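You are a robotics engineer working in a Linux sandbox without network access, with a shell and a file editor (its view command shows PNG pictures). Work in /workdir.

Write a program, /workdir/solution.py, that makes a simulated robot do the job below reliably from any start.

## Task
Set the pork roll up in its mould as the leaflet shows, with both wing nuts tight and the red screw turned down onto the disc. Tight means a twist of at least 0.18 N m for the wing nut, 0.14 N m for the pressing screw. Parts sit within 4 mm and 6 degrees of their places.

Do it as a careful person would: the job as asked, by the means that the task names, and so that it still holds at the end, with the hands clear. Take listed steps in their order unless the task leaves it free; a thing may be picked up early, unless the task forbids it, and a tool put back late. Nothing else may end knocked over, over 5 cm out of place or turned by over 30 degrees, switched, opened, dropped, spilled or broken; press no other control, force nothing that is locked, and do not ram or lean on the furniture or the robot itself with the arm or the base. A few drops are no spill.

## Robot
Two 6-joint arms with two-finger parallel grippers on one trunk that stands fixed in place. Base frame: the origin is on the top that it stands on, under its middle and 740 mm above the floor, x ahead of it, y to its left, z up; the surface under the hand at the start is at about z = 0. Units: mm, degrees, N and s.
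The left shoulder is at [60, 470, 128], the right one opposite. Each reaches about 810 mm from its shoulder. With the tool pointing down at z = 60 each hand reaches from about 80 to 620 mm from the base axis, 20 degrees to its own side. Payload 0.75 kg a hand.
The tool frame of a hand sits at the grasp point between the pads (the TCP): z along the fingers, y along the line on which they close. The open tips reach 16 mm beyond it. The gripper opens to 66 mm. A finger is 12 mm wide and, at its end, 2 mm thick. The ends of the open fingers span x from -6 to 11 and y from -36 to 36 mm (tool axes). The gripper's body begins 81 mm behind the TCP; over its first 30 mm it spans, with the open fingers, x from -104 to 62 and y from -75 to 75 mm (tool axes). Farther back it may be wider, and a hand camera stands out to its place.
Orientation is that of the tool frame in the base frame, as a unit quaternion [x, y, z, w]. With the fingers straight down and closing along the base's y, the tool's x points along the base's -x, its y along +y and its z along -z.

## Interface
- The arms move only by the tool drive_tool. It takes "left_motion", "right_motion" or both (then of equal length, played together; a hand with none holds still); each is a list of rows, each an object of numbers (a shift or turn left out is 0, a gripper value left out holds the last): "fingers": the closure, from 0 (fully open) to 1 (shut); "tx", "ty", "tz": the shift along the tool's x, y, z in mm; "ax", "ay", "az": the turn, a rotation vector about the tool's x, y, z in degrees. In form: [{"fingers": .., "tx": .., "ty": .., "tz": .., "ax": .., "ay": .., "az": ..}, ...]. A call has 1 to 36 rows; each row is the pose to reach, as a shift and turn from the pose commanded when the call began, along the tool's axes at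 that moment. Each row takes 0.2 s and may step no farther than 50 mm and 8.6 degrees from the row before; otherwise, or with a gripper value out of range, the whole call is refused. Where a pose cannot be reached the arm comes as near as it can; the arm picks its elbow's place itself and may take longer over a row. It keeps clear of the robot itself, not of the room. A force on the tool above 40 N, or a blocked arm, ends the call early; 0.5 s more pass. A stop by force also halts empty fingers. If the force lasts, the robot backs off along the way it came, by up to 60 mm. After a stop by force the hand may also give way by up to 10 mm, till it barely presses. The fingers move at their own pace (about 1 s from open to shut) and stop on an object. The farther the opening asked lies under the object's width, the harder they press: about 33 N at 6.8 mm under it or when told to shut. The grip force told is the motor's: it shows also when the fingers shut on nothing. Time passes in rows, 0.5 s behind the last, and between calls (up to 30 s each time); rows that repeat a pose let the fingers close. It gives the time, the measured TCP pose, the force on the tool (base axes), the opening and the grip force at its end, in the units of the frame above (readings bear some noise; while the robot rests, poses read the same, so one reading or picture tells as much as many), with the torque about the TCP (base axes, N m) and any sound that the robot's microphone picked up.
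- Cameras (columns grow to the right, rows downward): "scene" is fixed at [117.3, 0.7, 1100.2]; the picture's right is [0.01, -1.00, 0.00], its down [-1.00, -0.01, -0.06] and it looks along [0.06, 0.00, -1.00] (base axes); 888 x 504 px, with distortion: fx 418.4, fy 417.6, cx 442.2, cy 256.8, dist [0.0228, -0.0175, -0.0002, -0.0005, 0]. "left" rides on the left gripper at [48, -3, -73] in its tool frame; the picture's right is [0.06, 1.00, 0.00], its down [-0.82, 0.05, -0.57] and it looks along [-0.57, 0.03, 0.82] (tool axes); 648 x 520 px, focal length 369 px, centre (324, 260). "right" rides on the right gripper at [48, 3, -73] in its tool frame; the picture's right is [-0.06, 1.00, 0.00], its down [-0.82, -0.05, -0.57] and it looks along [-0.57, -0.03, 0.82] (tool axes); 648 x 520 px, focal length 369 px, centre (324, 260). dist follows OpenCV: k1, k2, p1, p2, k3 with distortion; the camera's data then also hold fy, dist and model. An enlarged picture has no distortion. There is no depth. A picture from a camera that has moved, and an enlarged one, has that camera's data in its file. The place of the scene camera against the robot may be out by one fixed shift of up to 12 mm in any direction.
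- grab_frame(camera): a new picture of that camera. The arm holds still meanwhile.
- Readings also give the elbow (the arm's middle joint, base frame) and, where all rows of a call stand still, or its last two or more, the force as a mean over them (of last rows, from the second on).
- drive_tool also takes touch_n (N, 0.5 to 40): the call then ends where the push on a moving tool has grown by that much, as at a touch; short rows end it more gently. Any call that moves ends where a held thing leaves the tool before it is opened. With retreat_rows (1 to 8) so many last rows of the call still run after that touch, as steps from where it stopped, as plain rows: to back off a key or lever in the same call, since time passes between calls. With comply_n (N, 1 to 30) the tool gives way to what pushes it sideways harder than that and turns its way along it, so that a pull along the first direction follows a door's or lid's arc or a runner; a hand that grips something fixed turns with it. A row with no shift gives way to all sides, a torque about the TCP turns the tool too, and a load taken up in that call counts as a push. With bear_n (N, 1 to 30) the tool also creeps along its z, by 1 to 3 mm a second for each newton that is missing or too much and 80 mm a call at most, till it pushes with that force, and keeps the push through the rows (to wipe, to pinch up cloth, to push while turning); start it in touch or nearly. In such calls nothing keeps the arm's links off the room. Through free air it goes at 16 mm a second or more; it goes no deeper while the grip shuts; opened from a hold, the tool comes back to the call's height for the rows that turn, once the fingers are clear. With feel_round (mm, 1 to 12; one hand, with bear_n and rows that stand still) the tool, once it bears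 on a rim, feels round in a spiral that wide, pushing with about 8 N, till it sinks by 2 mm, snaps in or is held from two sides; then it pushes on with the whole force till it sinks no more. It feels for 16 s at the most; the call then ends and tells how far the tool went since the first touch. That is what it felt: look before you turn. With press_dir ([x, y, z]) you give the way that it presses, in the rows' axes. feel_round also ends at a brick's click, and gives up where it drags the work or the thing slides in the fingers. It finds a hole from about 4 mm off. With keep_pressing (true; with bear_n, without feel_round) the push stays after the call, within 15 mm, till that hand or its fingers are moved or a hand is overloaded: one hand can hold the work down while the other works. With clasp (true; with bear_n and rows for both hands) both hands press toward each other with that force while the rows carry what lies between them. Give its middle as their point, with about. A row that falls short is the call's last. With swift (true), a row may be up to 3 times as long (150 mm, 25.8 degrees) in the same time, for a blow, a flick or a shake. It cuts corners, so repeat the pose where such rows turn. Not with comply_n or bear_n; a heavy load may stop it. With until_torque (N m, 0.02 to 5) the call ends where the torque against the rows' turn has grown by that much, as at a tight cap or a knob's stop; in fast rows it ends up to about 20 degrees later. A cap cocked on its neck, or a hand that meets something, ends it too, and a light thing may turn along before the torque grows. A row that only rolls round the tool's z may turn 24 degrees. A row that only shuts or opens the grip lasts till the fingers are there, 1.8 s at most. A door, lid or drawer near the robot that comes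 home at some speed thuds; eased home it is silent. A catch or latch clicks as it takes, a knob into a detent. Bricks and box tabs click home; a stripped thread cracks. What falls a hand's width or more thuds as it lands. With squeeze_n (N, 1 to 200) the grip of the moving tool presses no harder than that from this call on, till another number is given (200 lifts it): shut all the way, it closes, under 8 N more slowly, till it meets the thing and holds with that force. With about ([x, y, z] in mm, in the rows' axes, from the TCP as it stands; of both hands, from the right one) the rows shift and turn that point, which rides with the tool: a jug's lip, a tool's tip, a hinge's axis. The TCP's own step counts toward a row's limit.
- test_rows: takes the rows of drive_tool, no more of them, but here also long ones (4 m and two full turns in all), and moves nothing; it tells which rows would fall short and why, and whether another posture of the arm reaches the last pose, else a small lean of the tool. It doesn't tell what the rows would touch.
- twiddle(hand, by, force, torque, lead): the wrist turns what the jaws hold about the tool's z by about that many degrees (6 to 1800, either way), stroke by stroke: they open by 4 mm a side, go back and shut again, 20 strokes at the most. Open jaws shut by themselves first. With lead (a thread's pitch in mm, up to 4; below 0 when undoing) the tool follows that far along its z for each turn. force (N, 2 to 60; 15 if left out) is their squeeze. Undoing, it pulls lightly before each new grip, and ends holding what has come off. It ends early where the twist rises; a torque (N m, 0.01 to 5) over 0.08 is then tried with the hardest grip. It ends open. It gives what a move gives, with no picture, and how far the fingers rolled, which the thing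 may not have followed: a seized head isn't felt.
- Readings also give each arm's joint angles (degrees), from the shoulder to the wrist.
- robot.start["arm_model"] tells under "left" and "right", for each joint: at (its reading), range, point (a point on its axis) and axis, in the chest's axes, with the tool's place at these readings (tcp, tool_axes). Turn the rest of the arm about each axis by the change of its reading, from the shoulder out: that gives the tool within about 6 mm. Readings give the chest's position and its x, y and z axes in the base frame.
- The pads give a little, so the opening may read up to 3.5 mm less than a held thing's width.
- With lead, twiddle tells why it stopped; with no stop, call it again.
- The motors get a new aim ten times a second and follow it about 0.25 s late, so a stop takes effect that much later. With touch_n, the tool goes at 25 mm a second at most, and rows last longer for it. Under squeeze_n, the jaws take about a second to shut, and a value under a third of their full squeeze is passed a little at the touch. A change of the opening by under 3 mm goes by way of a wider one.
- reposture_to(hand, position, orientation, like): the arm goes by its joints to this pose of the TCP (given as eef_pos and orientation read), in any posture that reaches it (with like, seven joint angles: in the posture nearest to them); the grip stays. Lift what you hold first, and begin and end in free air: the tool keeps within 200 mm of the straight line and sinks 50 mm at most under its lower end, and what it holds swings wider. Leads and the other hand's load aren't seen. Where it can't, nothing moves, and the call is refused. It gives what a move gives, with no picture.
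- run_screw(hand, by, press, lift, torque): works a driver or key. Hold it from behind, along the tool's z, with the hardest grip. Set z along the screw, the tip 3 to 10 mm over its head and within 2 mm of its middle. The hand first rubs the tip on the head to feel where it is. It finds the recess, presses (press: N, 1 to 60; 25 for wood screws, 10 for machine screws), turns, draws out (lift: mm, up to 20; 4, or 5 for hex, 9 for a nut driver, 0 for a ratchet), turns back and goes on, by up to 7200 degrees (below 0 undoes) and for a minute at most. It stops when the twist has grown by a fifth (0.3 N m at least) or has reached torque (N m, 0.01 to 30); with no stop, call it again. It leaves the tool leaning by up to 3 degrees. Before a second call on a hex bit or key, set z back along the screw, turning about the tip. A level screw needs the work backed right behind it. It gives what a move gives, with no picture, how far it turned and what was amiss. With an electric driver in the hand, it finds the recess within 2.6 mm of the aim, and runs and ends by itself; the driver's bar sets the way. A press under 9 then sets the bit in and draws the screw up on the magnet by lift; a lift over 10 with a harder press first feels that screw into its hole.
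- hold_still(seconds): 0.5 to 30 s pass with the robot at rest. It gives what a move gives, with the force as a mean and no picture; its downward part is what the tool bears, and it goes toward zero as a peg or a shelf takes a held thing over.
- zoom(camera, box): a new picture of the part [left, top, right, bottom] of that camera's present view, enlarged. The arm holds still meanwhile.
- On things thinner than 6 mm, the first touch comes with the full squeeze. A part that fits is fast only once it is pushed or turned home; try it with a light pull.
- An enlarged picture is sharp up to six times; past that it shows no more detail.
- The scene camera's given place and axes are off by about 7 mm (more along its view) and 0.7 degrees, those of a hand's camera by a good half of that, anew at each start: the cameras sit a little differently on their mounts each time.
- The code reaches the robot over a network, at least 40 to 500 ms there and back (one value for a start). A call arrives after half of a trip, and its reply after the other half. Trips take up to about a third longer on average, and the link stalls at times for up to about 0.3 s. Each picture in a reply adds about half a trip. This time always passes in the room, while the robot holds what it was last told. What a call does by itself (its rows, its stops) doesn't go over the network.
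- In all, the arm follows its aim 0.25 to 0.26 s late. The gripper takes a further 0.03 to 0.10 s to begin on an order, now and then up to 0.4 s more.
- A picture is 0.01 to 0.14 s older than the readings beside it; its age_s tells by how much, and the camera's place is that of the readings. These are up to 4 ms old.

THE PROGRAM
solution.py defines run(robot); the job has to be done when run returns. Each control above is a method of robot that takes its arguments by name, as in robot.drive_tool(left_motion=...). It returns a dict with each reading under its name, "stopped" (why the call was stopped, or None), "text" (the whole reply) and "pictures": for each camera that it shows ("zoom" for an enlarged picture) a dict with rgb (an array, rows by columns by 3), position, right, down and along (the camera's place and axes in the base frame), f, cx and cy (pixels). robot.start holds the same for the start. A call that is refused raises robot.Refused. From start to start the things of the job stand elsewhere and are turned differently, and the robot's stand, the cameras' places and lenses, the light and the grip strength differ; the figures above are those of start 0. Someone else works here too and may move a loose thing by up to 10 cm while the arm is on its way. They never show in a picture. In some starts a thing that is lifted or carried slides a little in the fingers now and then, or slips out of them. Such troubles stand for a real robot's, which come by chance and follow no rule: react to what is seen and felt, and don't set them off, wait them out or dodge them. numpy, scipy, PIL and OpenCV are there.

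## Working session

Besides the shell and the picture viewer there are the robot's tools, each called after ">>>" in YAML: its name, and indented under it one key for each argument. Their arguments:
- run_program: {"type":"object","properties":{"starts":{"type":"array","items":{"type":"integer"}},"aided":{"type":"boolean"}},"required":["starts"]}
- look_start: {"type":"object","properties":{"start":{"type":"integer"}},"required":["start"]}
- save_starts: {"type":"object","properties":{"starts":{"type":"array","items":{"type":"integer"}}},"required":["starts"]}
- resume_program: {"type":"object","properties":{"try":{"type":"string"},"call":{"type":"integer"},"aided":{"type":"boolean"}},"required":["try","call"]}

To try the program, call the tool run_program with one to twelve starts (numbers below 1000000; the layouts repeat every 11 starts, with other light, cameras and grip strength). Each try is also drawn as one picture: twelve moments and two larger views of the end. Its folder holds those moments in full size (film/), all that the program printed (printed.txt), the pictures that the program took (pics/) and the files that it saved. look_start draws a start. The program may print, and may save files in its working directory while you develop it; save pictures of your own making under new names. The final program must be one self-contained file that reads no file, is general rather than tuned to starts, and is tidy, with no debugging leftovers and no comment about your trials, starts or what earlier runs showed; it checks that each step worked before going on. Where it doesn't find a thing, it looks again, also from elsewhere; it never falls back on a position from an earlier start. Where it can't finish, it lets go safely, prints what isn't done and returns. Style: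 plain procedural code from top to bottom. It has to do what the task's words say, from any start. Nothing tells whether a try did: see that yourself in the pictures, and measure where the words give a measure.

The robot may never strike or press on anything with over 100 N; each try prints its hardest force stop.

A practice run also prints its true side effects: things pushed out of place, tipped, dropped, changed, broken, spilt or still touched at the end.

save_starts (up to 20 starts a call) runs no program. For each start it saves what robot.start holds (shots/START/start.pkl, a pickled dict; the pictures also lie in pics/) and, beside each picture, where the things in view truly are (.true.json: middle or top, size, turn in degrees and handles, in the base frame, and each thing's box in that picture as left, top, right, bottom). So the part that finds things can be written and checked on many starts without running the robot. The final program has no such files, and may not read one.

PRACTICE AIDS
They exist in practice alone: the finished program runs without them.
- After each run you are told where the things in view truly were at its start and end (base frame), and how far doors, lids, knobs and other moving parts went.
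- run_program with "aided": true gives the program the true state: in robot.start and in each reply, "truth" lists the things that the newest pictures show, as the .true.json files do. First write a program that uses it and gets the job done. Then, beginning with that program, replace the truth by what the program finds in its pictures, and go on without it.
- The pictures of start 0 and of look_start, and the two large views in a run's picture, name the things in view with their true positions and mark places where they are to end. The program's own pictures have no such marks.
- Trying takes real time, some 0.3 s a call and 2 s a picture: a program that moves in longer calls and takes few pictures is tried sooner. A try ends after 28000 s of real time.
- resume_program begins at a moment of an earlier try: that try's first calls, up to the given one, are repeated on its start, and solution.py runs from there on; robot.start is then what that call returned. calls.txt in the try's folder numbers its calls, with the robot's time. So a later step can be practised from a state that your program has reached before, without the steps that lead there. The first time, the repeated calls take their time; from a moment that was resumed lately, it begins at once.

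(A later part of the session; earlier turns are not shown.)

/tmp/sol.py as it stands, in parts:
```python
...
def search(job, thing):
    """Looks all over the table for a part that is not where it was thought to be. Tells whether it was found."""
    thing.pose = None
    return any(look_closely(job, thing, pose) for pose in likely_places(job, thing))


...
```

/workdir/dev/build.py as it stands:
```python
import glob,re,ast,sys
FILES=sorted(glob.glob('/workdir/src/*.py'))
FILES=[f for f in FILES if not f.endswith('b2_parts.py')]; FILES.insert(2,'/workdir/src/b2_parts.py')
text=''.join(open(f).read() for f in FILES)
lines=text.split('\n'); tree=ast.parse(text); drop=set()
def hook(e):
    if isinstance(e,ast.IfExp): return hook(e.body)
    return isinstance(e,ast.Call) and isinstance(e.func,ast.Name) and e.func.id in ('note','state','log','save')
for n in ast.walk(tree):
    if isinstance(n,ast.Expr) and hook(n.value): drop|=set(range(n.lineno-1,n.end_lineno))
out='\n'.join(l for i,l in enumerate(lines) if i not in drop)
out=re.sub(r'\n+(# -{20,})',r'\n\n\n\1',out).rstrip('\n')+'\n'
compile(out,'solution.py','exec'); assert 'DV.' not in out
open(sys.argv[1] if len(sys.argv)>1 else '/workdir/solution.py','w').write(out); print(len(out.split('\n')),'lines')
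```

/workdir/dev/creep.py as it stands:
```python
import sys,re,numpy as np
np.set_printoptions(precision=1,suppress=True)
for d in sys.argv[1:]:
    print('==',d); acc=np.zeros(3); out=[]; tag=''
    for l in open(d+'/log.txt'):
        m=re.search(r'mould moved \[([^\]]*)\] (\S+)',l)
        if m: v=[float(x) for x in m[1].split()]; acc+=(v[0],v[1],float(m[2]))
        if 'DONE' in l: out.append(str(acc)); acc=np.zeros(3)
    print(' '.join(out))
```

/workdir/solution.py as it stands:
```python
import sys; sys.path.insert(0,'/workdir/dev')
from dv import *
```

```bash
cd /workdir; python3 dev/offs.py runs/049_* | tr -d "'" | cut -d'|' -f1,3; python3 dev/sumlog.py runs/049_start{6846,306} | cut -c1-150; grep -h "twist " runs/049_start7957/log.txt | cut -c1-150 | head -30;  python3 dev/creep.py runs/049_start{7957,305,306}
```

```text
049:10179 tube [ 0.0 -1.0] | end roll [0.0 2.0] 2.0 disc [-2.0  0.0] [-0.05, -0.02] (left, 22)
049:18 tube [ 0.0 -1.0] | end roll [-1.0  0.0] 1.0 disc [ 1.0 -2.0] [-0.39, -0.17] (left, 8)
049:300 tube [ 0.0 -1.0] | end roll [ 1.0 -1.0] 1.4 disc [ 0.0 -1.0] [1.15, -1.07] (left, 0)
049:301 tube [ 0.0 -1.0] | end roll [0.0 2.0] 2.0 disc [1.0 0.0] [-0.36, -0.05] (left, 22)
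049:302 tube [0.0 0.0] | end roll [ 3.0 -2.0] 3.6 disc [ 2.0 -1.0] [-0.27, -0.2] (left, 8)
049:303 tube [0.0 0.0] | end roll [0.0 1.0] 1.0 disc [2.0 0.0] [-0.89, 0.87] (left, 0)
049:304 tube [0.0 0.0] | end roll [ 1.0 -1.0] 1.4 disc [1.0 0.0] [-0.08, -0.07] (left, 8)
049:305 tube [ 0.0 -1.0] | end roll [0.0 1.0] 1.0 disc [ 0.0 -1.0] [0.38, -0.2] (left, 0)
049:306 tube [0.0 0.0] | end roll [1.0 1.0] 1.4 disc [ 2.0 -1.0] [0.85, 0.71] (left, 8)
049:307 tube [1.0 0.0] | end roll [-1.0  1.0] 1.4 disc [1.0 0.0] [-0.16, 0.21] (left, 8)
049:6846 tube [ 1.0 -1.0] | end roll [1.0 2.0] 2.2 disc [1.0 1.0] [0.52, 0.83] (left, 22)
049:7957 tube [1.0 0.0] | end roll [0.0 1.0] 1.0 disc [1.0 0.0] [0.32, 0.3] (left, 22)
== runs/049_start6846
[117] SHORT left [ 44.5 -17.8 149.3 7.7 61.6 24.4] [ 44.72 -14.42 150.54 8.04 58.57 24.06] , approached as far as the arm can: row 3 (row 3: the arm w
[117] TROUBLE the left hand was stopped: the arm fell short
[140] STOP drive_tool stopped in row 11 (left hand): the held thing left the tool; the commanded pose is now the measured one
[140] TROUBLE the left hand was stopped on its way: stopped in row 11 (left hand): the held thing left the tool; the commanded pose is now the measure
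[171] in hand (kept 0.35) disc view 171 share 0.90 159 moved [-0.4 0.01 4.35 -0.12 1.23 -0. ] at [242.38 -60.1 135.5 ] tilt 0.72
[176] lowered left pos [243.12 -57.21 156.97] off [-0.79 -1.55 6.21] [0.4 1.11 0.23] F [ 4.1 -12.1 6.3] T [ 0.16 0.07 -0.01] open 17.1 27.9 q6 159.6
[183] lowered left pos [241.79 -58.25 157.27] off [ 0.3 -1.62 5.85] [-0.14 1.1 -0.02] F [ 4.4 -12. 8.2] T [ 0.04 0.14 -0.02] open 17.1 28.3 q6 -169.0
[190] lowered left pos [245.41 -60.36 158.55] off [ 2.32 -2.61 6.96] [-0.05 1.92 0.21] F [ 5.8 -16.4 5.3] T [ 0.18 0.04 -0.02] open 17.1 28.0 q6 -169.
[191] TROUBLE the left hand cannot reach the place of the disc
[201] in hand (kept 0.27) disc view 201 share 0.73 163 moved [-0.29 -0.2 5.84 0.09 1.16 -0. ] at [166.04 280.2 9.23] tilt 1.25
[223] STOP drive_tool stopped in row 9 (left hand): the held thing left the tool; the commanded pose is now the measured one
[223] TROUBLE the left hand was stopped on its way: stopped in row 9 (left hand): the held thing left the tool; the commanded pose is now the measured
[287] in hand (kept 0.08) crossbar view 287 share 0.83 123 moved [-0.46 0.07 4.47 -0.01 1.16 0.1 ] at [244.47 -61.85 172.69] tilt 1.71
[293] lowered right pos [243.1 -54.97 188.87] off [-0.25 0.64 7.74] [ 0.48 -1.12 -0.05] F [ 0.4 0.3 15.6] T [-0.24 0.08 -0.02] open 27.5 28.3 q6 -27.0
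[652] measure screw view 652 share 0.61 75 moved [ 0.84 -0.44 -0.01 0. -0. 0.34] at [ 316.48 -454.2 7.96] tilt 0.00
twists 0.248 0.246 0.224
== runs/049_start306
[338] STOP drive_tool stopped in row 11 (right hand): the held thing left the tool; the commanded pose is now the measured one
[338] TROUBLE the right hand was stopped on its way: stopped in row 11 (right hand): the held thing left the tool; the commanded pose is now the measu
[355] stand up nut 23 right lean 15 -0.26 ways 12 (array([ 304.63, -180. , 3.45]), 24, 50)
[369] TROUBLE the nut is not in the fingers
[402] in hand (kept 0.03) nut view 402 share 0.67 75 moved [ 0.94 0.21 5.19 0.22 0.65 -1.23] at [ 346.06 -177.84 17.63] tilt 0.54
[410] STOP drive_tool stopped in row 2 (right hand): the held thing left the tool; the commanded pose is now the measured one
[410] TROUBLE the right hand was stopped: stopped in row 2 (right hand): the held thing left the tool; the commanded pose is now the measured one
[620] in hand (kept 0.19) screw view 620 share 0.91 55 moved [ 1.76 -0.19 4.69 0.01 1.78 0.42] at [242.69 35.55 167.78] tilt 2.05
twists 0.248 0.264 0.220
[280] twist 0.090 [0.09] lag 1.92 -150.7 16.6 [-0.2, -1.8, 2.3]
[282] twist 0.040 [0.04] lag 1.52 -144.3 16.7 [-1.1, -1.4, -0.5]
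[284] twist 0.000 [0.0] lag 1.22 -138.0 16.3 [0.4, 0.3, 4.0]
[286] twist 0.080 [0.08] lag 1.62 -132.4 16.0 [-0.4, -0.9, 0.8]
[293] twist 0.102 [0.13, 0.15, 0.08, 0.07, 0.08] lag 1.82 -126.6 16.0 [-0.3, 0.3, 3.5]
[300] twist 0.146 [0.19, 0.13, 0.11, 0.16, 0.14] lag 2.32 -121.1 16.0 [-2.3, -3.6, -0.8]
[307] twist 0.176 [0.21, 0.19, 0.15, 0.18, 0.15] lag 2.37 -116.2 16.1 [1.7, 3.9, 2.4]
[314] twist 0.176 [0.18, 0.2, 0.18, 0.17, 0.15] lag 2.22 -112.6 16.3 [-1.9, -3.0, 0.3]
[321] twist 0.192 [0.2, 0.19, 0.26, 0.14, 0.17] lag 2.47 -109.4 16.4 [-0.4, 1.7, 2.1]
[328] twist 0.206 [0.24, 0.24, 0.17, 0.23, 0.15] lag 2.52 -106.8 16.5 [0.1, -0.1, 0.2]
[335] twist 0.196 [0.21, 0.2, 0.17, 0.2, 0.2] lag 2.32 -104.6 16.6 [-0.3, 0.0, -0.1]
[342] twist 0.216 [0.26, 0.25, 0.21, 0.2, 0.16] lag 2.37 -102.2 16.7 [-0.4, 0.6, -0.9]
[349] twist 0.216 [0.27, 0.24, 0.22, 0.16, 0.19] lag 2.47 -100.3 16.8 [0.5, 0.5, 0.8]
[356] twist 0.248 [0.24, 0.26, 0.25, 0.24, 0.25] lag 2.57 -98.4 16.8 [0.7, 0.3, -0.6]
[469] twist 0.080 [0.08] lag 2.10 -137.5 16.8 [4.3, 8.3, 0.5]
[471] twist 0.040 [0.04] lag 1.80 -131.2 16.6 [2.7, 6.9, -0.4]
[473] twist -0.050 [-0.05] lag 1.20 -124.6 16.0 [-0.9, -0.3, -3.8]
[475] twist 0.070 [0.07] lag 2.10 -119.5 15.9 [1.9, 6.4, -0.6]
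[482] twist 0.158 [0.2, 0.19, 0.15, 0.11, 0.14] lag 2.20 -113.6 16.0 [-0.1, 1.2, -3.5]
[489] twist 0.182 [0.22, 0.19, 0.2, 0.18, 0.12] lag 2.65 -109.7 16.0 [0.4, 0.9, -3.0]
[496] twist 0.240 [0.26, 0.26, 0.25, 0.22, 0.21] lag 2.70 -106.6 16.0 [1.0, 5.3, -2.3]
[503] twist 0.226 [0.27, 0.26, 0.22, 0.2, 0.18] lag 2.80 -104.7 16.0 [2.1, 4.3, -1.9]
[510] twist 0.244 [0.29, 0.26, 0.24, 0.24, 0.19] lag 2.70 -102.6 16.3 [2.1, 4.3, -2.6]
[517] twist 0.258 [0.29, 0.26, 0.23, 0.24, 0.27] lag 2.90 -100.8 16.4 [1.6, 4.5, -1.5]
[639] twist 0.238 [0.23, 0.24, 0.24, 0.24, 0.24] lag 3.39 -152.2 14.1 [-1.0, -1.5, -1.5]
== runs/049_start7957
[-0.2  0.3  0.1] [-0.1 -0.3 -0.1] [-0.2  0.7  0.1] [ 0.1 -1.1 -0.1] [ 3.2 -2.8 -3.4] [ 0.  -0.5  0. ] [ 3.4 -3.  -3.1]
== runs/049_start305
[-0.7  0.6  0. ] [0.2 0.2 0.1] [-0.2  0.5 -0. ] [ 0.5 -1.4 -0.1] [ 5.5 -6.6 -6.1] [0.2 2.5 0.1] [-0.2  0.1 -0.2]
== runs/049_start306
[-0.4  0.9  0.1] [-0.2 -0.7 -0.3] [0.1 0.8 0.2] [ 0.1 -1.1  0. ] [2.1 4.4 3. ] [ 2.1 -3.3 -2.4] [-1.1  1.4 -0.2]
```

```bash
cd /workdir; grep -n "log(" src/h_turn.py | cut -c1-260; cat > dev/tw.py <<'E'
import sys,re,numpy as np
np.set_printoptions(precision=3,suppress=True,linewidth=200)
S=[]
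for d in sys.argv[1:]:
    L=open(d+'/log.txt').read().split('\n'); cur=[]; seqs=[]
    for l in L:
        m=re.search(r'twist (\S+) \[([^\]]*)\] lag (\S+) (\S+) (\S+)',l)
        if m: cur.append((float(m[1]),len(m[2].split(',')),float(m[3]),float(m[4]),np.std([float(x) for x in m[2].split(',')],ddof=0)))
        if 'DONE' in l and cur: seqs.append(np.array(cur)); cur=[]
    S+=[(d[5:],k,s) for k,s in enumerate(seqs)]
num=den=0
for d,k,s in S:
    w=s[:,1]; x=s[:,2]-np.average(s[:,2],weights=w); y=s[:,0]-np.average(s[:,0],weights=w); num+=(w*x*y).sum(); den+=(w*x*x).sum()
K=num/den; print('slope',K,'sample sd',np.mean([r[4] for d,k,s in S for r in s if r[1]==5]))
for name,ks in (('nut',(0,1)),('screw',(2,))):
    F=[];Z=[];M=[]
    for d,k,s in S:
        if k in ks:
            off=np.average(s[:,0]-K*s[:,2],weights=s[:,1]); F.append(off+K*s[:,2].max()); M.append(s[-1,0]); Z.append(off+K*s[:,2].min() if len(s)>3 else np.nan)
    print(name,len(F),'denoised peak lowest',np.sort(F)[:8],'median %.3f'%np.median(F),'last read lowest',np.sort(M)[:4],'slack reading',np.nanpercentile(Z,[10,50,90]))
E
python3 dev/tw.py runs/049_* runs/047_start{10179,3513,4624,7957,11290,12401} runs/044_* runs/042_*
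```

```text
31:    log("truth", [(t["foot_top_z"][0], t["yaw"], t["tilt"]) for t in DV.truth or [] if t["name"] in NAMES and NAMES[t["name"]] == thing.kind and norm(t["centre"][:2] - thing.pose[:2, 3]) < 20])
69:    log("twist %.3f" % np.mean(twists), twists, "lag %.2f" % (joints_for(hand, job.aim[hand]) - read_joints(job, hand))[5], read_joints(job, hand)[5], opening(job, hand), job.reading[hand + "_wrist_force"])
slope 0.053491242037744025 sample sd 0.0257425297116999
nut 82 denoised peak lowest [0.18  0.188 0.188 0.19  0.191 0.192 0.193 0.193] median 0.217 last read lowest [0.24  0.246 0.246 0.246] slack reading [0.105 0.128 0.169]
screw 41 denoised peak lowest [0.201 0.205 0.206 0.208 0.209 0.212 0.212 0.212] median 0.224 last read lowest [0.204 0.206 0.208 0.212] slack reading [nan nan nan]
numpy/lib/_nanfunctions_impl.py:1406: RuntimeWarning: All-NaN slice encountered
  return _nanquantile_unchecked(
```

```bash
cd /workdir; sed -i 's/float(m\[3\]),float(m\[4\])/abs(float(m[3])),float(m[4])/' dev/tw.py; python3 dev/tw.py runs/049_* runs/047_start{10179,3513,4624,7957,11290,12401} runs/044_* runs/042_* 2>/dev/null; for s in 300 305; do grep -h "twist " runs/049_start$s/log.txt | awk '{for(i=1;i<=NF;i++) if($i=="lag") printf "%s/%s/%s ", $3,$(i+1),$(i+2)}'; echo; done
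```

```text
slope 0.16324816456941849 sample sd 0.0257425297116999
nut 82 denoised peak lowest [0.213 0.219 0.221 0.224 0.225 0.225 0.226 0.227] median 0.251 last read lowest [0.24  0.246 0.246 0.246] slack reading [-0.053 -0.015  0.022]
screw 41 denoised peak lowest [0.205 0.206 0.206 0.208 0.212 0.212 0.212 0.212] median 0.224 last read lowest [0.204 0.206 0.208 0.212] slack reading [nan nan nan]
0.070/-1.72/147.1 0.050/-1.82/141.2 -0.010/-1.42/134.8 0.010/-1.22/128.6 0.130/-2.32/123.7 0.156/-2.17/117.8 0.172/-2.02/113.2 0.210/-2.37/109.9 0.210/-2.37/107.9 0.222/-2.37/105.9 0.224/-2.27/103.8 0.206/-2.37/101.9 0.246/-2.67/100.2 0.120/1.88/-150.9 0.010/1.48/-144.5 -0.030/1.28/-138.3 0.040/1.68/-132.7 0.170/2.68/-127.7 0.176/2.13/-123.4 0.188/2.68/-120.5 0.226/2.93/-117.9 0.242/2.63/-115.6 0.226/2.63/-113.6 0.286/2.83/-111.8 0.228/-2.53/152.1 
0.100/1.72/-135.3 0.050/1.22/-128.8 -0.020/1.12/-122.7 0.130/1.52/-117.1 0.130/1.87/-111.7 0.138/1.62/-105.7 0.204/1.97/-100.7 0.226/2.02/-98.7 0.232/2.22/-96.9 0.288/2.52/-95.2 0.100/-1.68/146.6 0.030/-1.68/140.6 -0.020/-0.98/133.9 0.120/-1.68/128.6 0.160/-1.98/122.9 0.150/-2.03/118.7 0.166/-1.88/113.8 0.174/-2.13/110.1 0.202/-2.38/106.8 0.218/-2.63/104.9 0.236/-2.53/102.8 0.284/-2.83/101.1 0.206/-2.58/16.1 
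```

```bash
cd /workdir; for s in 302 6846; do awk '/DONE done1/{f=1} /DONE done2/{f=0} f' runs/049_start$s/log.txt | grep -v " way \|mould moved\|fine\|mould base" | sed 's/  */ /g' | cut -c1-175; done
```

```text
[68] DONE done1 clock 156.7 real 485
[68] plan roll left 15.0 lean 8 None None
[71] measure roll view 71 share 0.95 122 moved [ 2.99 -0.82 -0.05 0. 0.01 0. ] at [104.01 300.64 -0.19] tilt 0.01
[74] measure roll view 74 share 0.86 142 moved [-0.04 0.06 0.18 -0. 0.01 0. ] at [104.05 300.58 -0. ] tilt 0.02
[78] shut left pos [103.42 300.38 102.49] off [ 0.51 -0.19 -1.13] [-0.07 -0.03 0. ] F [-0.3 2.3 6.1] T [0.06 0. 0.01] open 49.1 20.3 q6 -112.6
[79] in hand (kept 0.83) roll view 79 share 0.85 157 moved [ 0.15 -0.13 -0.09 0.06 0.07 -0. ] at [104.27 300.49 0.07] tilt 0.07
[81] in hand (kept 0.83) roll view 81 share 0.84 157 moved [ 0.08 -0.14 -0.02 0.03 0.13 -0. ] at [102.93 302.81 23.29] tilt 0.61
[83] in hand (kept 0.80) roll view 83 share 0.88 158 moved [ 0.14 -0.09 -0. 0.18 0.2 -0. ] at [238.9 37.1 128.04] tilt 2.14
[83] hover base view 83 share 0.93 137 moved [-0.03 -0.04 0.13 0.09 -0. -0.08] at [240.94 38.65 0.13] tilt 0.09
[88] settled left pos [240.99 36.9 229.88] off [ 0.24 -0.46 -0.63] [0.12 0.01 0.19] F [ 4. -9.5 1.3] T [ 0.05 0.04 -0.02] open 49.1 20.7 q6 -7.2
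[89] lowered left pos [242. 37.46 214.38] off [ 1.25 0.1 -5.13] [-0.26 0.31 -0.19] F [ 4.9 -10.6 1.4] T [0.13 0.12 0.03] open 49.1 21.0 q6 -6.6
[90] lowered left pos [240.37 37.02 142.86] off [-0.38 -0.34 -1.64] [-0.04 -0.39 -0.06] F [ 0.4 -0.2 1.7] T [0.18 0.01 0.01] open 49.1 21.4 q6 -7.0
[91] lowered left pos [240.68 37.82 142.53] off [-0.27 -0.2 0.02] [-0.07 -0.06 0.04] F [-2.7 5.2 -1. ] T [-0.15 -0.01 -0.01] open 49.1 20.5 q6 -7.2
[97] sits roll view 97 share 0.64 47 moved [-0.6 1.88 0.05 -0.33 0.03 14.81] at [242.4 38.18 15.05] tilt 0.33
[69] DONE done1 clock 157.6 real 505
[69] plan roll left 20.0 lean 22 None None
[72] measure roll view 72 share 0.81 107 moved [-0.13 -0.82 -0.26 -0. 0. -0. ] at [150.11 248.44 -0.42] tilt 0.00
[75] measure roll view 75 share 0.84 135 moved [ 0.15 -0.04 0.11 0.01 0. -0. ] at [150.07 248.29 -0.31] tilt 0.01
[78] shut left pos [149.22 250.87 102.47] off [-0.84 -0.36 -0.61] [ 0.5 -0.05 0.12] F [ 1.6 -2.4 3.8] T [ 0.26 0.14 -0.04] open 49.3 27.6 q6 -40.7
[79] in hand (kept 0.28) roll view 79 share 0.82 157 moved [-0.26 0.23 -0.31 -0.9 0.19 0. ] at [150.01 248.38 0.09] tilt 0.45
[81] in hand (kept 0.81) roll view 81 share 0.80 157 moved [ 0.01 -0.03 -0.02 -0.06 -0. 0. ] at [149.45 251.16 22.83] tilt 0.79
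[83] slides 0.80 -> 0.80
[83] in hand (kept 0.79) roll view 83 share 0.80 157 moved [ 0.08 -0.05 -0.05 -0.04 -0.01 0. ] at [242.04 -59.49 141.85] tilt 0.33
[83] hover base view 83 share 0.81 47 moved [-0.07 0.21 0.14 -0.01 -0.15 0.05] at [243.4 -60.47 0.14] tilt 0.15
[89] settled left pos [243.62 -59.26 231.41] off [ 0.71 -0.11 1.03] [-0.15 0.08 0.05] F [-2.4 8.4 -3.8] T [0.13 0.1 0.04] open 49.3 27.8 q6 11.5
[90] lowered left pos [242.26 -62.33 216.31] off [-0.64 -3.18 -3.07] [ 0.33 -0.31 0.23] F [ 4.1 -13.4 2.3] T [ 0.2 -0.02 0.07] open 49.3 28.1 q6 11.5
[91] lowered left pos [244.28 -61.34 146. ] off [ 1.38 -2.19 1.62] [ 0.04 -0.87 -0.03] F [ 0.6 -0.4 1.9] T [ 0.15 0.16 -0.02] open 49.4 28.0 q6 12.9
[99] lowered left pos [242.57 -56.92 143.72] off [0.52 0.83 1.34] [-0.16 -0.07 0.05] F [0.1 4.3 6.6] T [-0.18 -0.35 -0.05] open 48.9 27.6 q6 12.9
[105] sits roll view 105 share 0.78 41 moved [-1.95 0.5 0.11 -0.05 0.05 29.42] at [244.18 -60.1 15.11] tilt 0.07
```

```bash
cd /workdir; cp -r src old/src_049; python3 dev/build.py; diff old/solution_046.py solution.py | grep '^>' | cut -c1-170; rm -rf runs/03*/views runs/02*/views
```

```text
1710 lines
>     (0, 0, 58, 45), (60, 470, 100, 20), (60, 470, 58, 150), (60, -470, 100, 20), (60, -470, 58, 150))]
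> # The hands keep off the leaflet, the walls, the space before the mast and the zone that the robot guards round each shoulder.
>           (solid(turned([(32, 0), (32, 700)], sides=12)), np.eye(4)),
>     home = shift(*seat.pose[:2, 3], seat.rest) @ spin("z", heading(thing.pose[:, 0]))
>     for start in (upright(thing.pose, seat.rest), home):
>         result = fit([view], SHAPES[thing.kind], start, doubt, screens, (5, 4, 3, 2))
>         if result.share > 0.35 and norm((result.pose - home)[:3, 3]) < 4 and tilt(result.pose) < 6:
>             thing.pose = upright(result.pose @ shift(z=GRIPS[thing.kind].top), seat.rest)
>             return True
>     return False
>     """Lowers the held part through the mouth above its seat, and centres the roll in its tube. Tells whether the part went in."""
>     if mouth and job.held[hand].kind == "roll":
>         on_axis = shift(*(job.base.pose - pose)[:2, 3], -2) @ pose
>         settle(job, hand, on_axis @ inv(in_hand), 0.4, in_hand[:3, 3])
>     for after in seen_at(job, scene_views(job), job.base)[:1]:
>         after = turned_like("base", after, job.base.pose)
>         if norm(corners_of(job.base, after) - corners_of(job.base), axis=1).max() > 3:
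>             raise Trouble("the base was moved while the arms took their bearings")
>     while ready and left and failures < 8:
```

>>> run_program:
  starts: [54020,54021,54022,54023,54024,54025,54026,54027,54028,54029,54030,54031]

```text
start 54020: the program ran to its end; ended at 1107 s after 611 calls; force stops 0; side effects: none; picture: runs/050_start54020/film.png
truly, at the start (base frame, mm): mould tube middle [235.0, 260.0, 55.0], turned -88.0 degrees; wrapped pork roll middle [120.0, 316.0, 50.0], turned -75.0 degrees; pressing disc middle [311.0, 422.0, 13.0], turned -99.0 degrees; mould crossbar middle [157.0, -157.0, 5.0], turned -61.0 degrees; wing nut middle [358.0, -136.0, 12.0], turned -76.0 degrees; wing nut middle [269.0, -161.0, 12.0], turned -77.0 degrees; pressing screw middle [178.0, -370.0, 44.0], turned -63.0 degrees; mould base middle [240.0, 40.0, 83.0], turned -90.0 degrees; screw block middle [178.0, -370.0, 18.0], turned -63.0 degrees
truly, at the end (base frame, mm): mould tube middle [242.0, 40.0, 70.0], turned -105.0 degrees; wrapped pork roll middle [241.0, 40.0, 65.0], turned 149.0 degrees; pressing disc middle [242.0, 39.0, 128.0], turned -145.0 degrees; mould crossbar middle [243.0, 40.0, 152.0], turned -91.0 degrees; wing nut middle [243.0, 96.0, 169.0], turned 79.0 degrees; wing nut middle [241.0, -16.0, 169.0], turned 30.0 degrees; pressing screw middle [243.0, 40.0, 178.0], turned 145.0 degrees; screw block middle [178.0, -371.0, 18.0], turned -63.0 degrees
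The pork roll is set up in its mould; both wing nuts and the pressing screw are tight.

start 54021: the program ran to its end; ended at 1146 s after 674 calls; force stops 0; side effects: none; picture: runs/050_start54021/film.png
truly, at the start (base frame, mm): mould tube middle [361.0, 149.0, 55.0], turned -126.0 degrees; wrapped pork roll middle [143.0, 338.0, 50.0], turned -74.0 degrees; pressing disc middle [248.0, 297.0, 13.0], turned -60.0 degrees; mould crossbar middle [333.0, -75.0, 5.0], turned -85.0 degrees; wing nut middle [251.0, -142.0, 12.0], turned -112.0 degrees; wing nut middle [162.0, -237.0, 12.0], turned -79.0 degrees; pressing screw middle [193.0, -375.0, 44.0], turned -128.0 degrees; mould base middle [240.0, 40.0, 83.0], turned -90.0 degrees; screw block middle [193.0, -375.0, 18.0], turned -128.0 degrees; leaflet middle [706.0, -51.0, 133.0], turned -91.0 degrees
truly, at the end (base frame, mm): mould tube middle [242.0, 40.0, 70.0], turned -141.0 degrees; wrapped pork roll middle [243.0, 39.0, 65.0], turned 44.0 degrees; pressing disc middle [242.0, 39.0, 128.0], turned -73.0 degrees; mould crossbar middle [241.0, 39.0, 152.0], turned -91.0 degrees; wing nut middle [242.0, 96.0, 169.0], turned 81.0 degrees; wing nut middle [241.0, -16.0, 169.0], turned 164.0 degrees; pressing screw middle [241.0, 39.0, 178.0], turned 116.0 degrees; screw block middle [193.0, -375.0, 18.0], turned -128.0 degrees
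The pork roll is set up in its mould; both wing nuts and the pressing screw are tight.

start 54022: the program ran to its end; ended at 1281 s after 632 calls; force stops 0; side effects: none; picture: runs/050_start54022/film.png
truly, at the start (base frame, mm): mould tube middle [127.0, 236.0, 55.0], turned -84.0 degrees; wrapped pork roll middle [349.0, 295.0, 50.0], turned -63.0 degrees; pressing disc middle [217.0, 463.0, 13.0], turned -72.0 degrees; mould crossbar middle [91.0, -161.0, 5.0], turned -64.0 degrees; wing nut middle [243.0, -140.0, 12.0], turned -104.0 degrees; wing nut middle [215.0, -222.0, 12.0], turned -91.0 degrees; pressing screw middle [366.0, -249.0, 44.0], turned -112.0 degrees; mould base middle [240.0, 40.0, 83.0], turned -90.0 degrees; screw block middle [366.0, -249.0, 18.0], turned -112.0 degrees
truly, at the end (base frame, mm): mould tube middle [244.0, 41.0, 70.0], turned -71.0 degrees; wrapped pork roll middle [245.0, 41.0, 65.0], turned -92.0 degrees; pressing disc middle [243.0, 40.0, 128.0], turned -132.0 degrees; mould crossbar middle [245.0, 41.0, 152.0], turned -90.0 degrees; wing nut middle [243.0, 97.0, 169.0], turned -108.0 degrees; wing nut middle [244.0, -15.0, 169.0], turned 4.0 degrees; pressing screw middle [245.0, 41.0, 178.0], turned 145.0 degrees; screw block middle [366.0, -249.0, 18.0], turned -112.0 degrees
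The pork roll is set up in its mould; both wing nuts and the pressing screw are tight.

start 54023: the program ran to its end; ended at 1245 s after 642 calls; force stops 0; side effects: none; picture: runs/050_start54023/film.png
truly, at the start (base frame, mm): mould tube middle [318.0, 184.0, 55.0], turned -108.0 degrees; wrapped pork roll middle [192.0, 338.0, 50.0], turned -81.0 degrees; pressing disc middle [273.0, 343.0, 13.0], turned -105.0 degrees; mould crossbar middle [179.0, -195.0, 5.0], turned -100.0 degrees; wing nut middle [252.0, -103.0, 12.0], turned -54.0 degrees; wing nut middle [249.0, -283.0, 12.0], turned -89.0 degrees; pressing screw middle [336.0, -233.0, 44.0], turned -94.0 degrees; mould base middle [240.0, 40.0, 83.0], turned -90.0 degrees; screw block middle [336.0, -233.0, 18.0], turned -94.0 degrees; leaflet middle [691.0, 83.0, 133.0], turned -90.0 degrees
truly, at the end (base frame, mm): mould tube middle [240.0, 40.0, 70.0], turned -140.0 degrees; wrapped pork roll middle [241.0, 39.0, 65.0], turned -117.0 degrees; pressing disc middle [241.0, 39.0, 128.0], turned -151.0 degrees; mould crossbar middle [241.0, 41.0, 152.0], turned -91.0 degrees; wing nut middle [241.0, 96.0, 169.0], turned -72.0 degrees; wing nut middle [240.0, -16.0, 169.0], turned -12.0 degrees; pressing screw middle [241.0, 41.0, 178.0], turned 129.0 degrees; screw block middle [336.0, -234.0, 18.0], turned -94.0 degrees
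Trouble: the nut is not in the fingers.
The pork roll is set up in its mould; both wing nuts and the pressing screw are tight.

start 54024: the program ran to its end; ended at 1178 s after 659 calls; force stops 0; side effects: none; picture: runs/050_start54024/film.png
truly, at the start (base frame, mm): mould tube middle [131.0, 139.0, 55.0], turned -92.0 degrees; wrapped pork roll middle [191.0, 346.0, 50.0], turned -76.0 degrees; pressing disc middle [329.0, 401.0, 13.0], turned -76.0 degrees; mould crossbar middle [85.0, -59.0, 5.0], turned -96.0 degrees; wing nut middle [153.0, -152.0, 12.0], turned -98.0 degrees; wing nut middle [340.0, -181.0, 12.0], turned -127.0 degrees; pressing screw middle [368.0, -357.0, 44.0], turned -57.0 degrees; mould base middle [240.0, 40.0, 83.0], turned -90.0 degrees; screw block middle [368.0, -357.0, 18.0], turned -57.0 degrees; leaflet middle [712.0, -52.0, 133.0], turned -89.0 degrees
truly, at the end (base frame, mm): mould tube middle [242.0, 41.0, 70.0], turned -77.0 degrees; wrapped pork roll middle [241.0, 41.0, 65.0], turned -89.0 degrees; pressing disc middle [242.0, 41.0, 128.0], turned -120.0 degrees; mould crossbar middle [242.0, 40.0, 152.0], turned -90.0 degrees; wing nut middle [241.0, 96.0, 169.0], turned 81.0 degrees; wing nut middle [242.0, -16.0, 169.0], turned 21.0 degrees; pressing screw middle [242.0, 40.0, 178.0], turned -39.0 degrees; screw block middle [367.0, -357.0, 18.0], turned -57.0 degrees
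The pork roll is set up in its mould; both wing nuts and the pressing screw are tight.

start 54025: the program ran to its end; ended at 1323 s after 693 calls; force stops 0; side effects: none; picture: runs/050_start54025/film.png
truly, at the start (base frame, mm): mould tube middle [348.0, 158.0, 55.0], turned -122.0 degrees; wrapped pork roll middle [145.0, 249.0, 50.0], turned -92.0 degrees; pressing disc middle [139.0, 352.0, 13.0], turned -75.0 degrees; mould crossbar middle [131.0, -204.0, 5.0], turned -70.0 degrees; wing nut middle [339.0, -206.0, 12.0], turned -81.0 degrees; wing nut middle [200.0, -354.0, 12.0], turned -83.0 degrees; pressing screw middle [314.0, -455.0, 44.0], turned -117.0 degrees; mould base middle [240.0, -60.0, 83.0], turned -90.0 degrees; screw block middle [314.0, -455.0, 18.0], turned -117.0 degrees
truly, at the end (base frame, mm): mould tube middle [245.0, -67.0, 70.0], turned -131.0 degrees; wrapped pork roll middle [247.0, -67.0, 65.0], turned 38.0 degrees; pressing disc middle [246.0, -67.0, 128.0], turned 97.0 degrees; mould crossbar middle [245.0, -67.0, 152.0], turned -96.0 degrees; wing nut middle [250.0, -11.0, 169.0], turned 0.0 degrees; wing nut middle [239.0, -123.0, 169.0], turned 19.0 degrees; pressing screw middle [245.0, -67.0, 178.0], turned 52.0 degrees; screw block middle [312.0, -455.0, 18.0], turned -117.0 degrees; peppercorn tin middle [755.0, 490.0, 43.0], turned -112.0 degrees
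Trouble: the left hand was stopped: the arm fell short.
The pork roll is set up in its mould; both wing nuts and the pressing screw are tight.

start 54026: the program ran to its end; ended at 1209 s after 653 calls; force stops 0; side effects: none; picture: runs/050_start54026/film.png
truly, at the start (base frame, mm): mould tube middle [312.0, 210.0, 55.0], turned -71.0 degrees; wrapped pork roll middle [100.0, 301.0, 50.0], turned -77.0 degrees; pressing disc middle [322.0, 395.0, 13.0], turned -72.0 degrees; mould crossbar middle [162.0, -197.0, 5.0], turned -116.0 degrees; wing nut middle [330.0, -152.0, 12.0], turned -109.0 degrees; wing nut middle [365.0, -239.0, 12.0], turned -106.0 degrees; pressing screw middle [262.0, -351.0, 44.0], turned -93.0 degrees; mould base middle [240.0, 40.0, 83.0], turned -90.0 degrees; screw block middle [262.0, -351.0, 18.0], turned -93.0 degrees; leaflet middle [676.0, -62.0, 133.0], turned -99.0 degrees
truly, at the end (base frame, mm): mould tube middle [242.0, 40.0, 70.0], turned -105.0 degrees; wrapped pork roll middle [243.0, 40.0, 65.0], turned 26.0 degrees; pressing disc middle [242.0, 39.0, 128.0], turned -134.0 degrees; mould crossbar middle [242.0, 40.0, 152.0], turned -91.0 degrees; wing nut middle [243.0, 96.0, 169.0], turned 79.0 degrees; wing nut middle [240.0, -16.0, 169.0], turned 39.0 degrees; pressing screw middle [242.0, 40.0, 178.0], turned 147.0 degrees; screw block middle [261.0, -352.0, 18.0], turned -94.0 degrees
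The pork roll is set up in its mould; both wing nuts and the pressing screw are tight.

start 54027: the program ran to its end; ended at 1180 s after 640 calls; force stops 0; side effects: none; picture: runs/050_start54027/film.png
truly, at the start (base frame, mm): mould tube middle [144.0, 241.0, 55.0], turned -126.0 degrees; wrapped pork roll middle [323.0, 215.0, 50.0], turned -94.0 degrees; pressing disc middle [223.0, 373.0, 13.0], turned -86.0 degrees; mould crossbar middle [197.0, -195.0, 5.0], turned -93.0 degrees; wing nut middle [145.0, -97.0, 12.0], turned -68.0 degrees; wing nut middle [288.0, -164.0, 12.0], turned -104.0 degrees; pressing screw middle [263.0, -372.0, 44.0], turned -130.0 degrees; mould base middle [240.0, 40.0, 83.0], turned -90.0 degrees; screw block middle [263.0, -372.0, 18.0], turned -130.0 degrees; leaflet middle [671.0, 141.0, 133.0], turned -87.0 degrees
truly, at the end (base frame, mm): mould tube middle [241.0, 42.0, 70.0], turned -126.0 degrees; wrapped pork roll middle [241.0, 42.0, 65.0], turned -121.0 degrees; pressing disc middle [241.0, 41.0, 128.0], turned -132.0 degrees; mould crossbar middle [242.0, 41.0, 152.0], turned -90.0 degrees; wing nut middle [241.0, 97.0, 169.0], turned -105.0 degrees; wing nut middle [241.0, -15.0, 169.0], turned 43.0 degrees; pressing screw middle [242.0, 41.0, 178.0], turned 144.0 degrees; screw block middle [263.0, -372.0, 18.0], turned -130.0 degrees; peppercorn tin middle [755.0, 590.0, 43.0], turned -112.0 degrees
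The pork roll is set up in its mould; both wing nuts and the pressing screw are tight.

start 54028: the program ran to its end; ended at 1282 s after 639 calls; force stops 0; side effects: none; picture: runs/050_start54028/film.png
truly, at the start (base frame, mm): mould tube middle [183.0, 245.0, 55.0], turned -86.0 degrees; wrapped pork roll middle [135.0, 340.0, 50.0], turned -125.0 degrees; pressing disc middle [330.0, 458.0, 13.0], turned -72.0 degrees; mould crossbar middle [117.0, -96.0, 5.0], turned -82.0 degrees; wing nut middle [348.0, -41.0, 12.0], turned -98.0 degrees; wing nut middle [294.0, -255.0, 12.0], turned -79.0 degrees; pressing screw middle [167.0, -222.0, 44.0], turned -90.0 degrees; mould base middle [240.0, 40.0, 83.0], turned -90.0 degrees; screw block middle [167.0, -222.0, 18.0], turned -90.0 degrees; leaflet middle [688.0, -15.0, 133.0], turned -89.0 degrees
truly, at the end (base frame, mm): mould tube middle [243.0, 40.0, 70.0], turned -89.0 degrees; wrapped pork roll middle [244.0, 39.0, 65.0], turned -6.0 degrees; pressing disc middle [243.0, 39.0, 128.0], turned -135.0 degrees; mould crossbar middle [243.0, 40.0, 152.0], turned -92.0 degrees; wing nut middle [245.0, 96.0, 169.0], turned 77.0 degrees; wing nut middle [240.0, -16.0, 169.0], turned 17.0 degrees; pressing screw middle [243.0, 40.0, 178.0], turned -37.0 degrees; screw block middle [167.0, -224.0, 18.0], turned -90.0 degrees
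The pork roll is set up in its mould; both wing nuts and the pressing screw are tight.

start 54029: the program ran to its end; ended at 1455 s after 681 calls; force stops 0; side effects: none; picture: runs/050_start54029/film.png
truly, at the start (base frame, mm): mould tube middle [347.0, 191.0, 55.0], turned -100.0 degrees; wrapped pork roll middle [155.0, 209.0, 50.0], turned -103.0 degrees; pressing disc middle [183.0, 352.0, 13.0], turned -52.0 degrees; mould crossbar middle [129.0, -119.0, 5.0], turned -113.0 degrees; wing nut middle [317.0, -93.0, 12.0], turned -81.0 degrees; wing nut middle [299.0, -223.0, 12.0], turned -68.0 degrees; pressing screw middle [134.0, -259.0, 44.0], turned -62.0 degrees; mould base middle [240.0, 40.0, 83.0], turned -90.0 degrees; screw block middle [134.0, -259.0, 18.0], turned -62.0 degrees; leaflet middle [679.0, 108.0, 133.0], turned -81.0 degrees
truly, at the end (base frame, mm): mould tube middle [244.0, 40.0, 70.0], turned -134.0 degrees; wrapped pork roll middle [243.0, 39.0, 65.0], turned -104.0 degrees; pressing disc middle [244.0, 40.0, 128.0], turned -68.0 degrees; mould crossbar middle [243.0, 40.0, 152.0], turned -93.0 degrees; wing nut middle [247.0, 95.0, 169.0], turned 12.0 degrees; wing nut middle [241.0, -16.0, 169.0], turned 49.0 degrees; pressing screw middle [243.0, 40.0, 178.0], turned 143.0 degrees; screw block middle [133.0, -260.0, 18.0], turned -62.0 degrees
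The pork roll is set up in its mould; both wing nuts and the pressing screw are tight.

start 54030: the program ran to its end; ended at 1098 s after 637 calls; force stops 0; side effects: none; picture: runs/050_start54030/film.png
truly, at the start (base frame, mm): mould tube middle [215.0, 201.0, 55.0], turned -116.0 degrees; wrapped pork roll middle [95.0, 298.0, 50.0], turned -125.0 degrees; pressing disc middle [219.0, 327.0, 13.0], turned -90.0 degrees; mould crossbar middle [164.0, -129.0, 5.0], turned -57.0 degrees; wing nut middle [312.0, -129.0, 12.0], turned -94.0 degrees; wing nut middle [344.0, -225.0, 12.0], turned -64.0 degrees; pressing screw middle [246.0, -320.0, 44.0], turned -103.0 degrees; mould base middle [240.0, 40.0, 83.0], turned -90.0 degrees; screw block middle [246.0, -320.0, 18.0], turned -103.0 degrees; leaflet middle [668.0, 85.0, 133.0], turned -84.0 degrees
truly, at the end (base frame, mm): mould tube middle [243.0, 38.0, 70.0], turned -132.0 degrees; wrapped pork roll middle [243.0, 39.0, 65.0], turned -171.0 degrees; pressing disc middle [243.0, 38.0, 128.0], turned -121.0 degrees; mould crossbar middle [242.0, 39.0, 152.0], turned -92.0 degrees; wing nut middle [244.0, 94.0, 169.0], turned 77.0 degrees; wing nut middle [241.0, -18.0, 169.0], turned 35.0 degrees; pressing screw middle [242.0, 39.0, 178.0], turned 144.0 degrees; screw block middle [246.0, -321.0, 18.0], turned -103.0 degrees
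The pork roll is set up in its mould; both wing nuts and the pressing screw are tight.

start 54031: the program ran to its end; ended at 1345 s after 656 calls; force stops 0; side effects: none; picture: runs/050_start54031/film.png
truly, at the start (base frame, mm): mould tube middle [235.0, 260.0, 55.0], turned -88.0 degrees; wrapped pork roll middle [120.0, 316.0, 50.0], turned -75.0 degrees; pressing disc middle [311.0, 422.0, 13.0], turned -99.0 degrees; mould crossbar middle [157.0, -157.0, 5.0], turned -61.0 degrees; wing nut middle [358.0, -136.0, 12.0], turned -76.0 degrees; wing nut middle [269.0, -161.0, 12.0], turned -77.0 degrees; pressing screw middle [178.0, -370.0, 44.0], turned -63.0 degrees; mould base middle [240.0, 40.0, 83.0], turned -90.0 degrees; screw block middle [178.0, -370.0, 18.0], turned -63.0 degrees
truly, at the end (base frame, mm): mould tube middle [240.0, 38.0, 70.0], turned -105.0 degrees; wrapped pork roll middle [242.0, 39.0, 65.0], turned 164.0 degrees; pressing disc middle [241.0, 38.0, 128.0], turned -147.0 degrees; mould crossbar middle [240.0, 38.0, 152.0], turned -92.0 degrees; wing nut middle [243.0, 95.0, 169.0], turned 77.0 degrees; wing nut middle [239.0, -17.0, 169.0], turned 14.0 degrees; pressing screw middle [240.0, 38.0, 178.0], turned 143.0 degrees; screw block middle [178.0, -371.0, 18.0], turned -63.0 degrees
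The pork roll is set up in its mould; both wing nuts and the pressing screw are tight.
```

```bash
cd /workdir; ls -la solution.py; wc -l solution.py; python3 -m py_compile solution.py && echo ok; ls runs | tail -15; cat runs/050_start54023/printed.txt; echo ----; cat runs/050_start54025/printed.txt; ls runs/050_start54023
```

```text
-rw-r--r-- 1 agent agent 85845 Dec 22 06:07 solution.py
1709 solution.py
ok
049_start307
049_start6846
049_start7957
050_start54020
050_start54021
050_start54022
050_start54023
050_start54024
050_start54025
050_start54026
050_start54027
050_start54028
050_start54029
050_start54030
050_start54031
Trouble: the nut is not in the fingers.
The pork roll is set up in its mould; both wing nuts and the pressing screw are tight.
----
Trouble: the left hand was stopped: the arm fell short.
The pork roll is set up in its mould; both wing nuts and the pressing screw are tight.
calls.txt
film
film.png
pics
printed.txt
solution.py
```

View /workdir/runs/050_start54023/film.png

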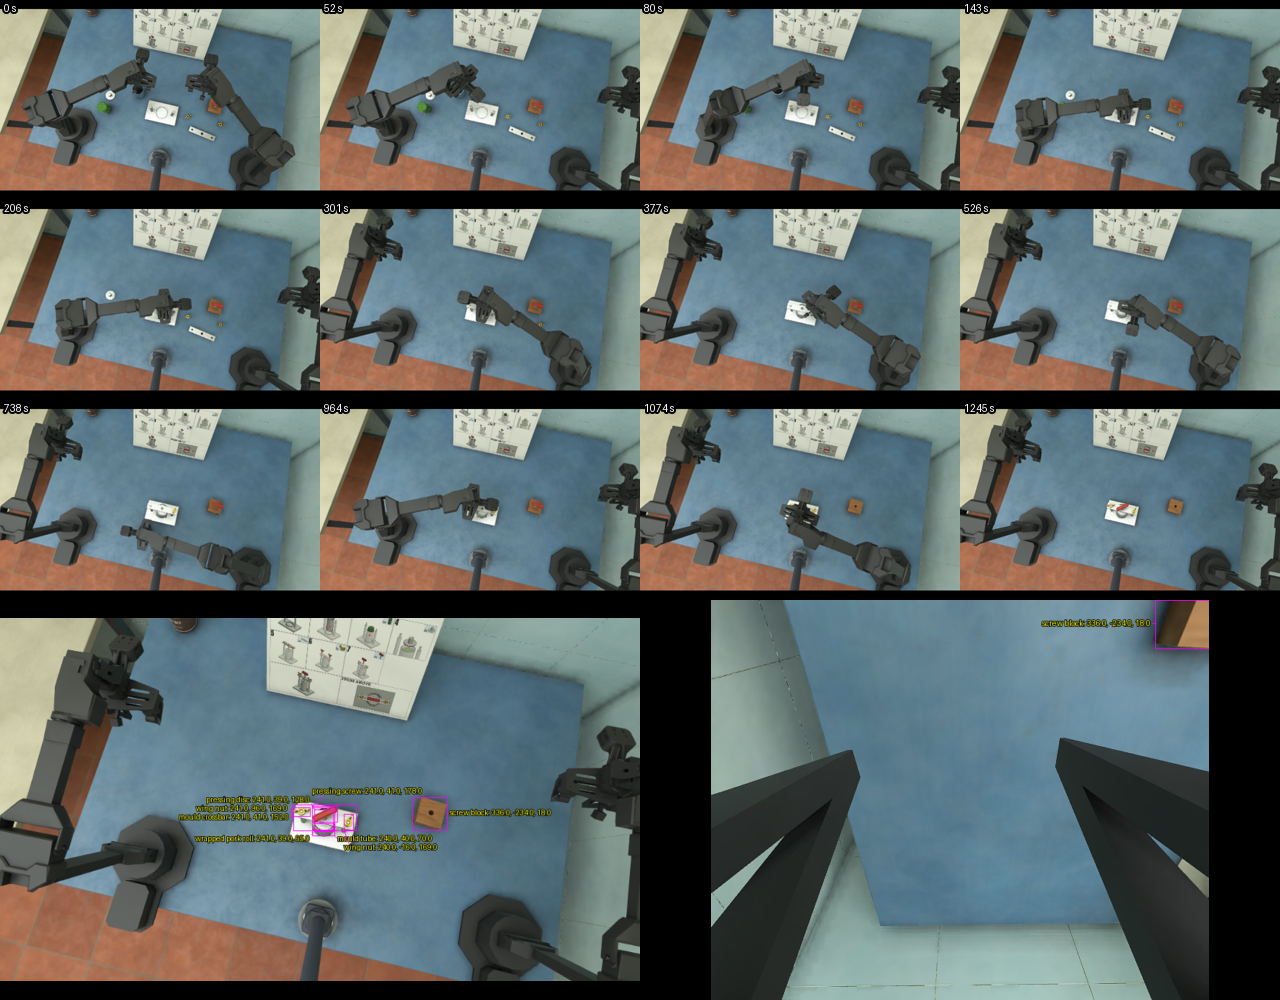

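```bash
cd /workdir; cmp solution.py runs/050_start54023/solution.py && echo same; wc -l runs/050_start54023/calls.txt; cut -c1-200 runs/050_start54023/calls.txt | head -30; grep -n "not in the fingers" solution.py; for d in runs/050_*; do echo $d; cat $d/printed.txt; done
```

```text
same
642 runs/050_start54023/calls.txt
1 3.0 s drive_tool
2 6.5 s drive_tool
3 6.7 s zoom
4 7.0 s zoom
5 7.3 s zoom
6 14.5 s drive_tool
7 14.7 s grab_frame
8 18.9 s drive_tool
9 19.1 s grab_frame
10 24.6 s drive_tool
11 24.9 s zoom
12 28.1 s drive_tool
13 28.3 s zoom
14 32.8 s drive_tool
15 33.0 s zoom
16 37.1 s drive_tool
17 37.3 s zoom
18 44.6 s drive_tool
19 47.8 s drive_tool
20 48.0 s grab_frame
21 52.3 s drive_tool
22 52.6 s grab_frame
23 55.9 s drive_tool
24 56.1 s zoom
25 60.9 s drive_tool
26 61.1 s zoom
27 64.6 s drive_tool
28 64.8 s zoom
29 68.5 s drive_tool
30 68.7 s zoom
1221:        raise Trouble(f"the {thing.kind} is not in the fingers")
runs/050_start54020
The pork roll is set up in its mould; both wing nuts and the pressing screw are tight.
runs/050_start54021
The pork roll is set up in its mould; both wing nuts and the pressing screw are tight.
runs/050_start54022
The pork roll is set up in its mould; both wing nuts and the pressing screw are tight.
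runs/050_start54023
Trouble: the nut is not in the fingers.
The pork roll is set up in its mould; both wing nuts and the pressing screw are tight.
runs/050_start54024
The pork roll is set up in its mould; both wing nuts and the pressing screw are tight.
runs/050_start54025
Trouble: the left hand was stopped: the arm fell short.
The pork roll is set up in its mould; both wing nuts and the pressing screw are tight.
runs/050_start54026
The pork roll is set up in its mould; both wing nuts and the pressing screw are tight.
runs/050_start54027
The pork roll is set up in its mould; both wing nuts and the pressing screw are tight.
runs/050_start54028
The pork roll is set up in its mould; both wing nuts and the pressing screw are tight.
runs/050_start54029
The pork roll is set up in its mould; both wing nuts and the pressing screw are tight.
runs/050_start54030
The pork roll is set up in its mould; both wing nuts and the pressing screw are tight.
runs/050_start54031
The pork roll is set up in its mould; both wing nuts and the pressing screw are tight.
```

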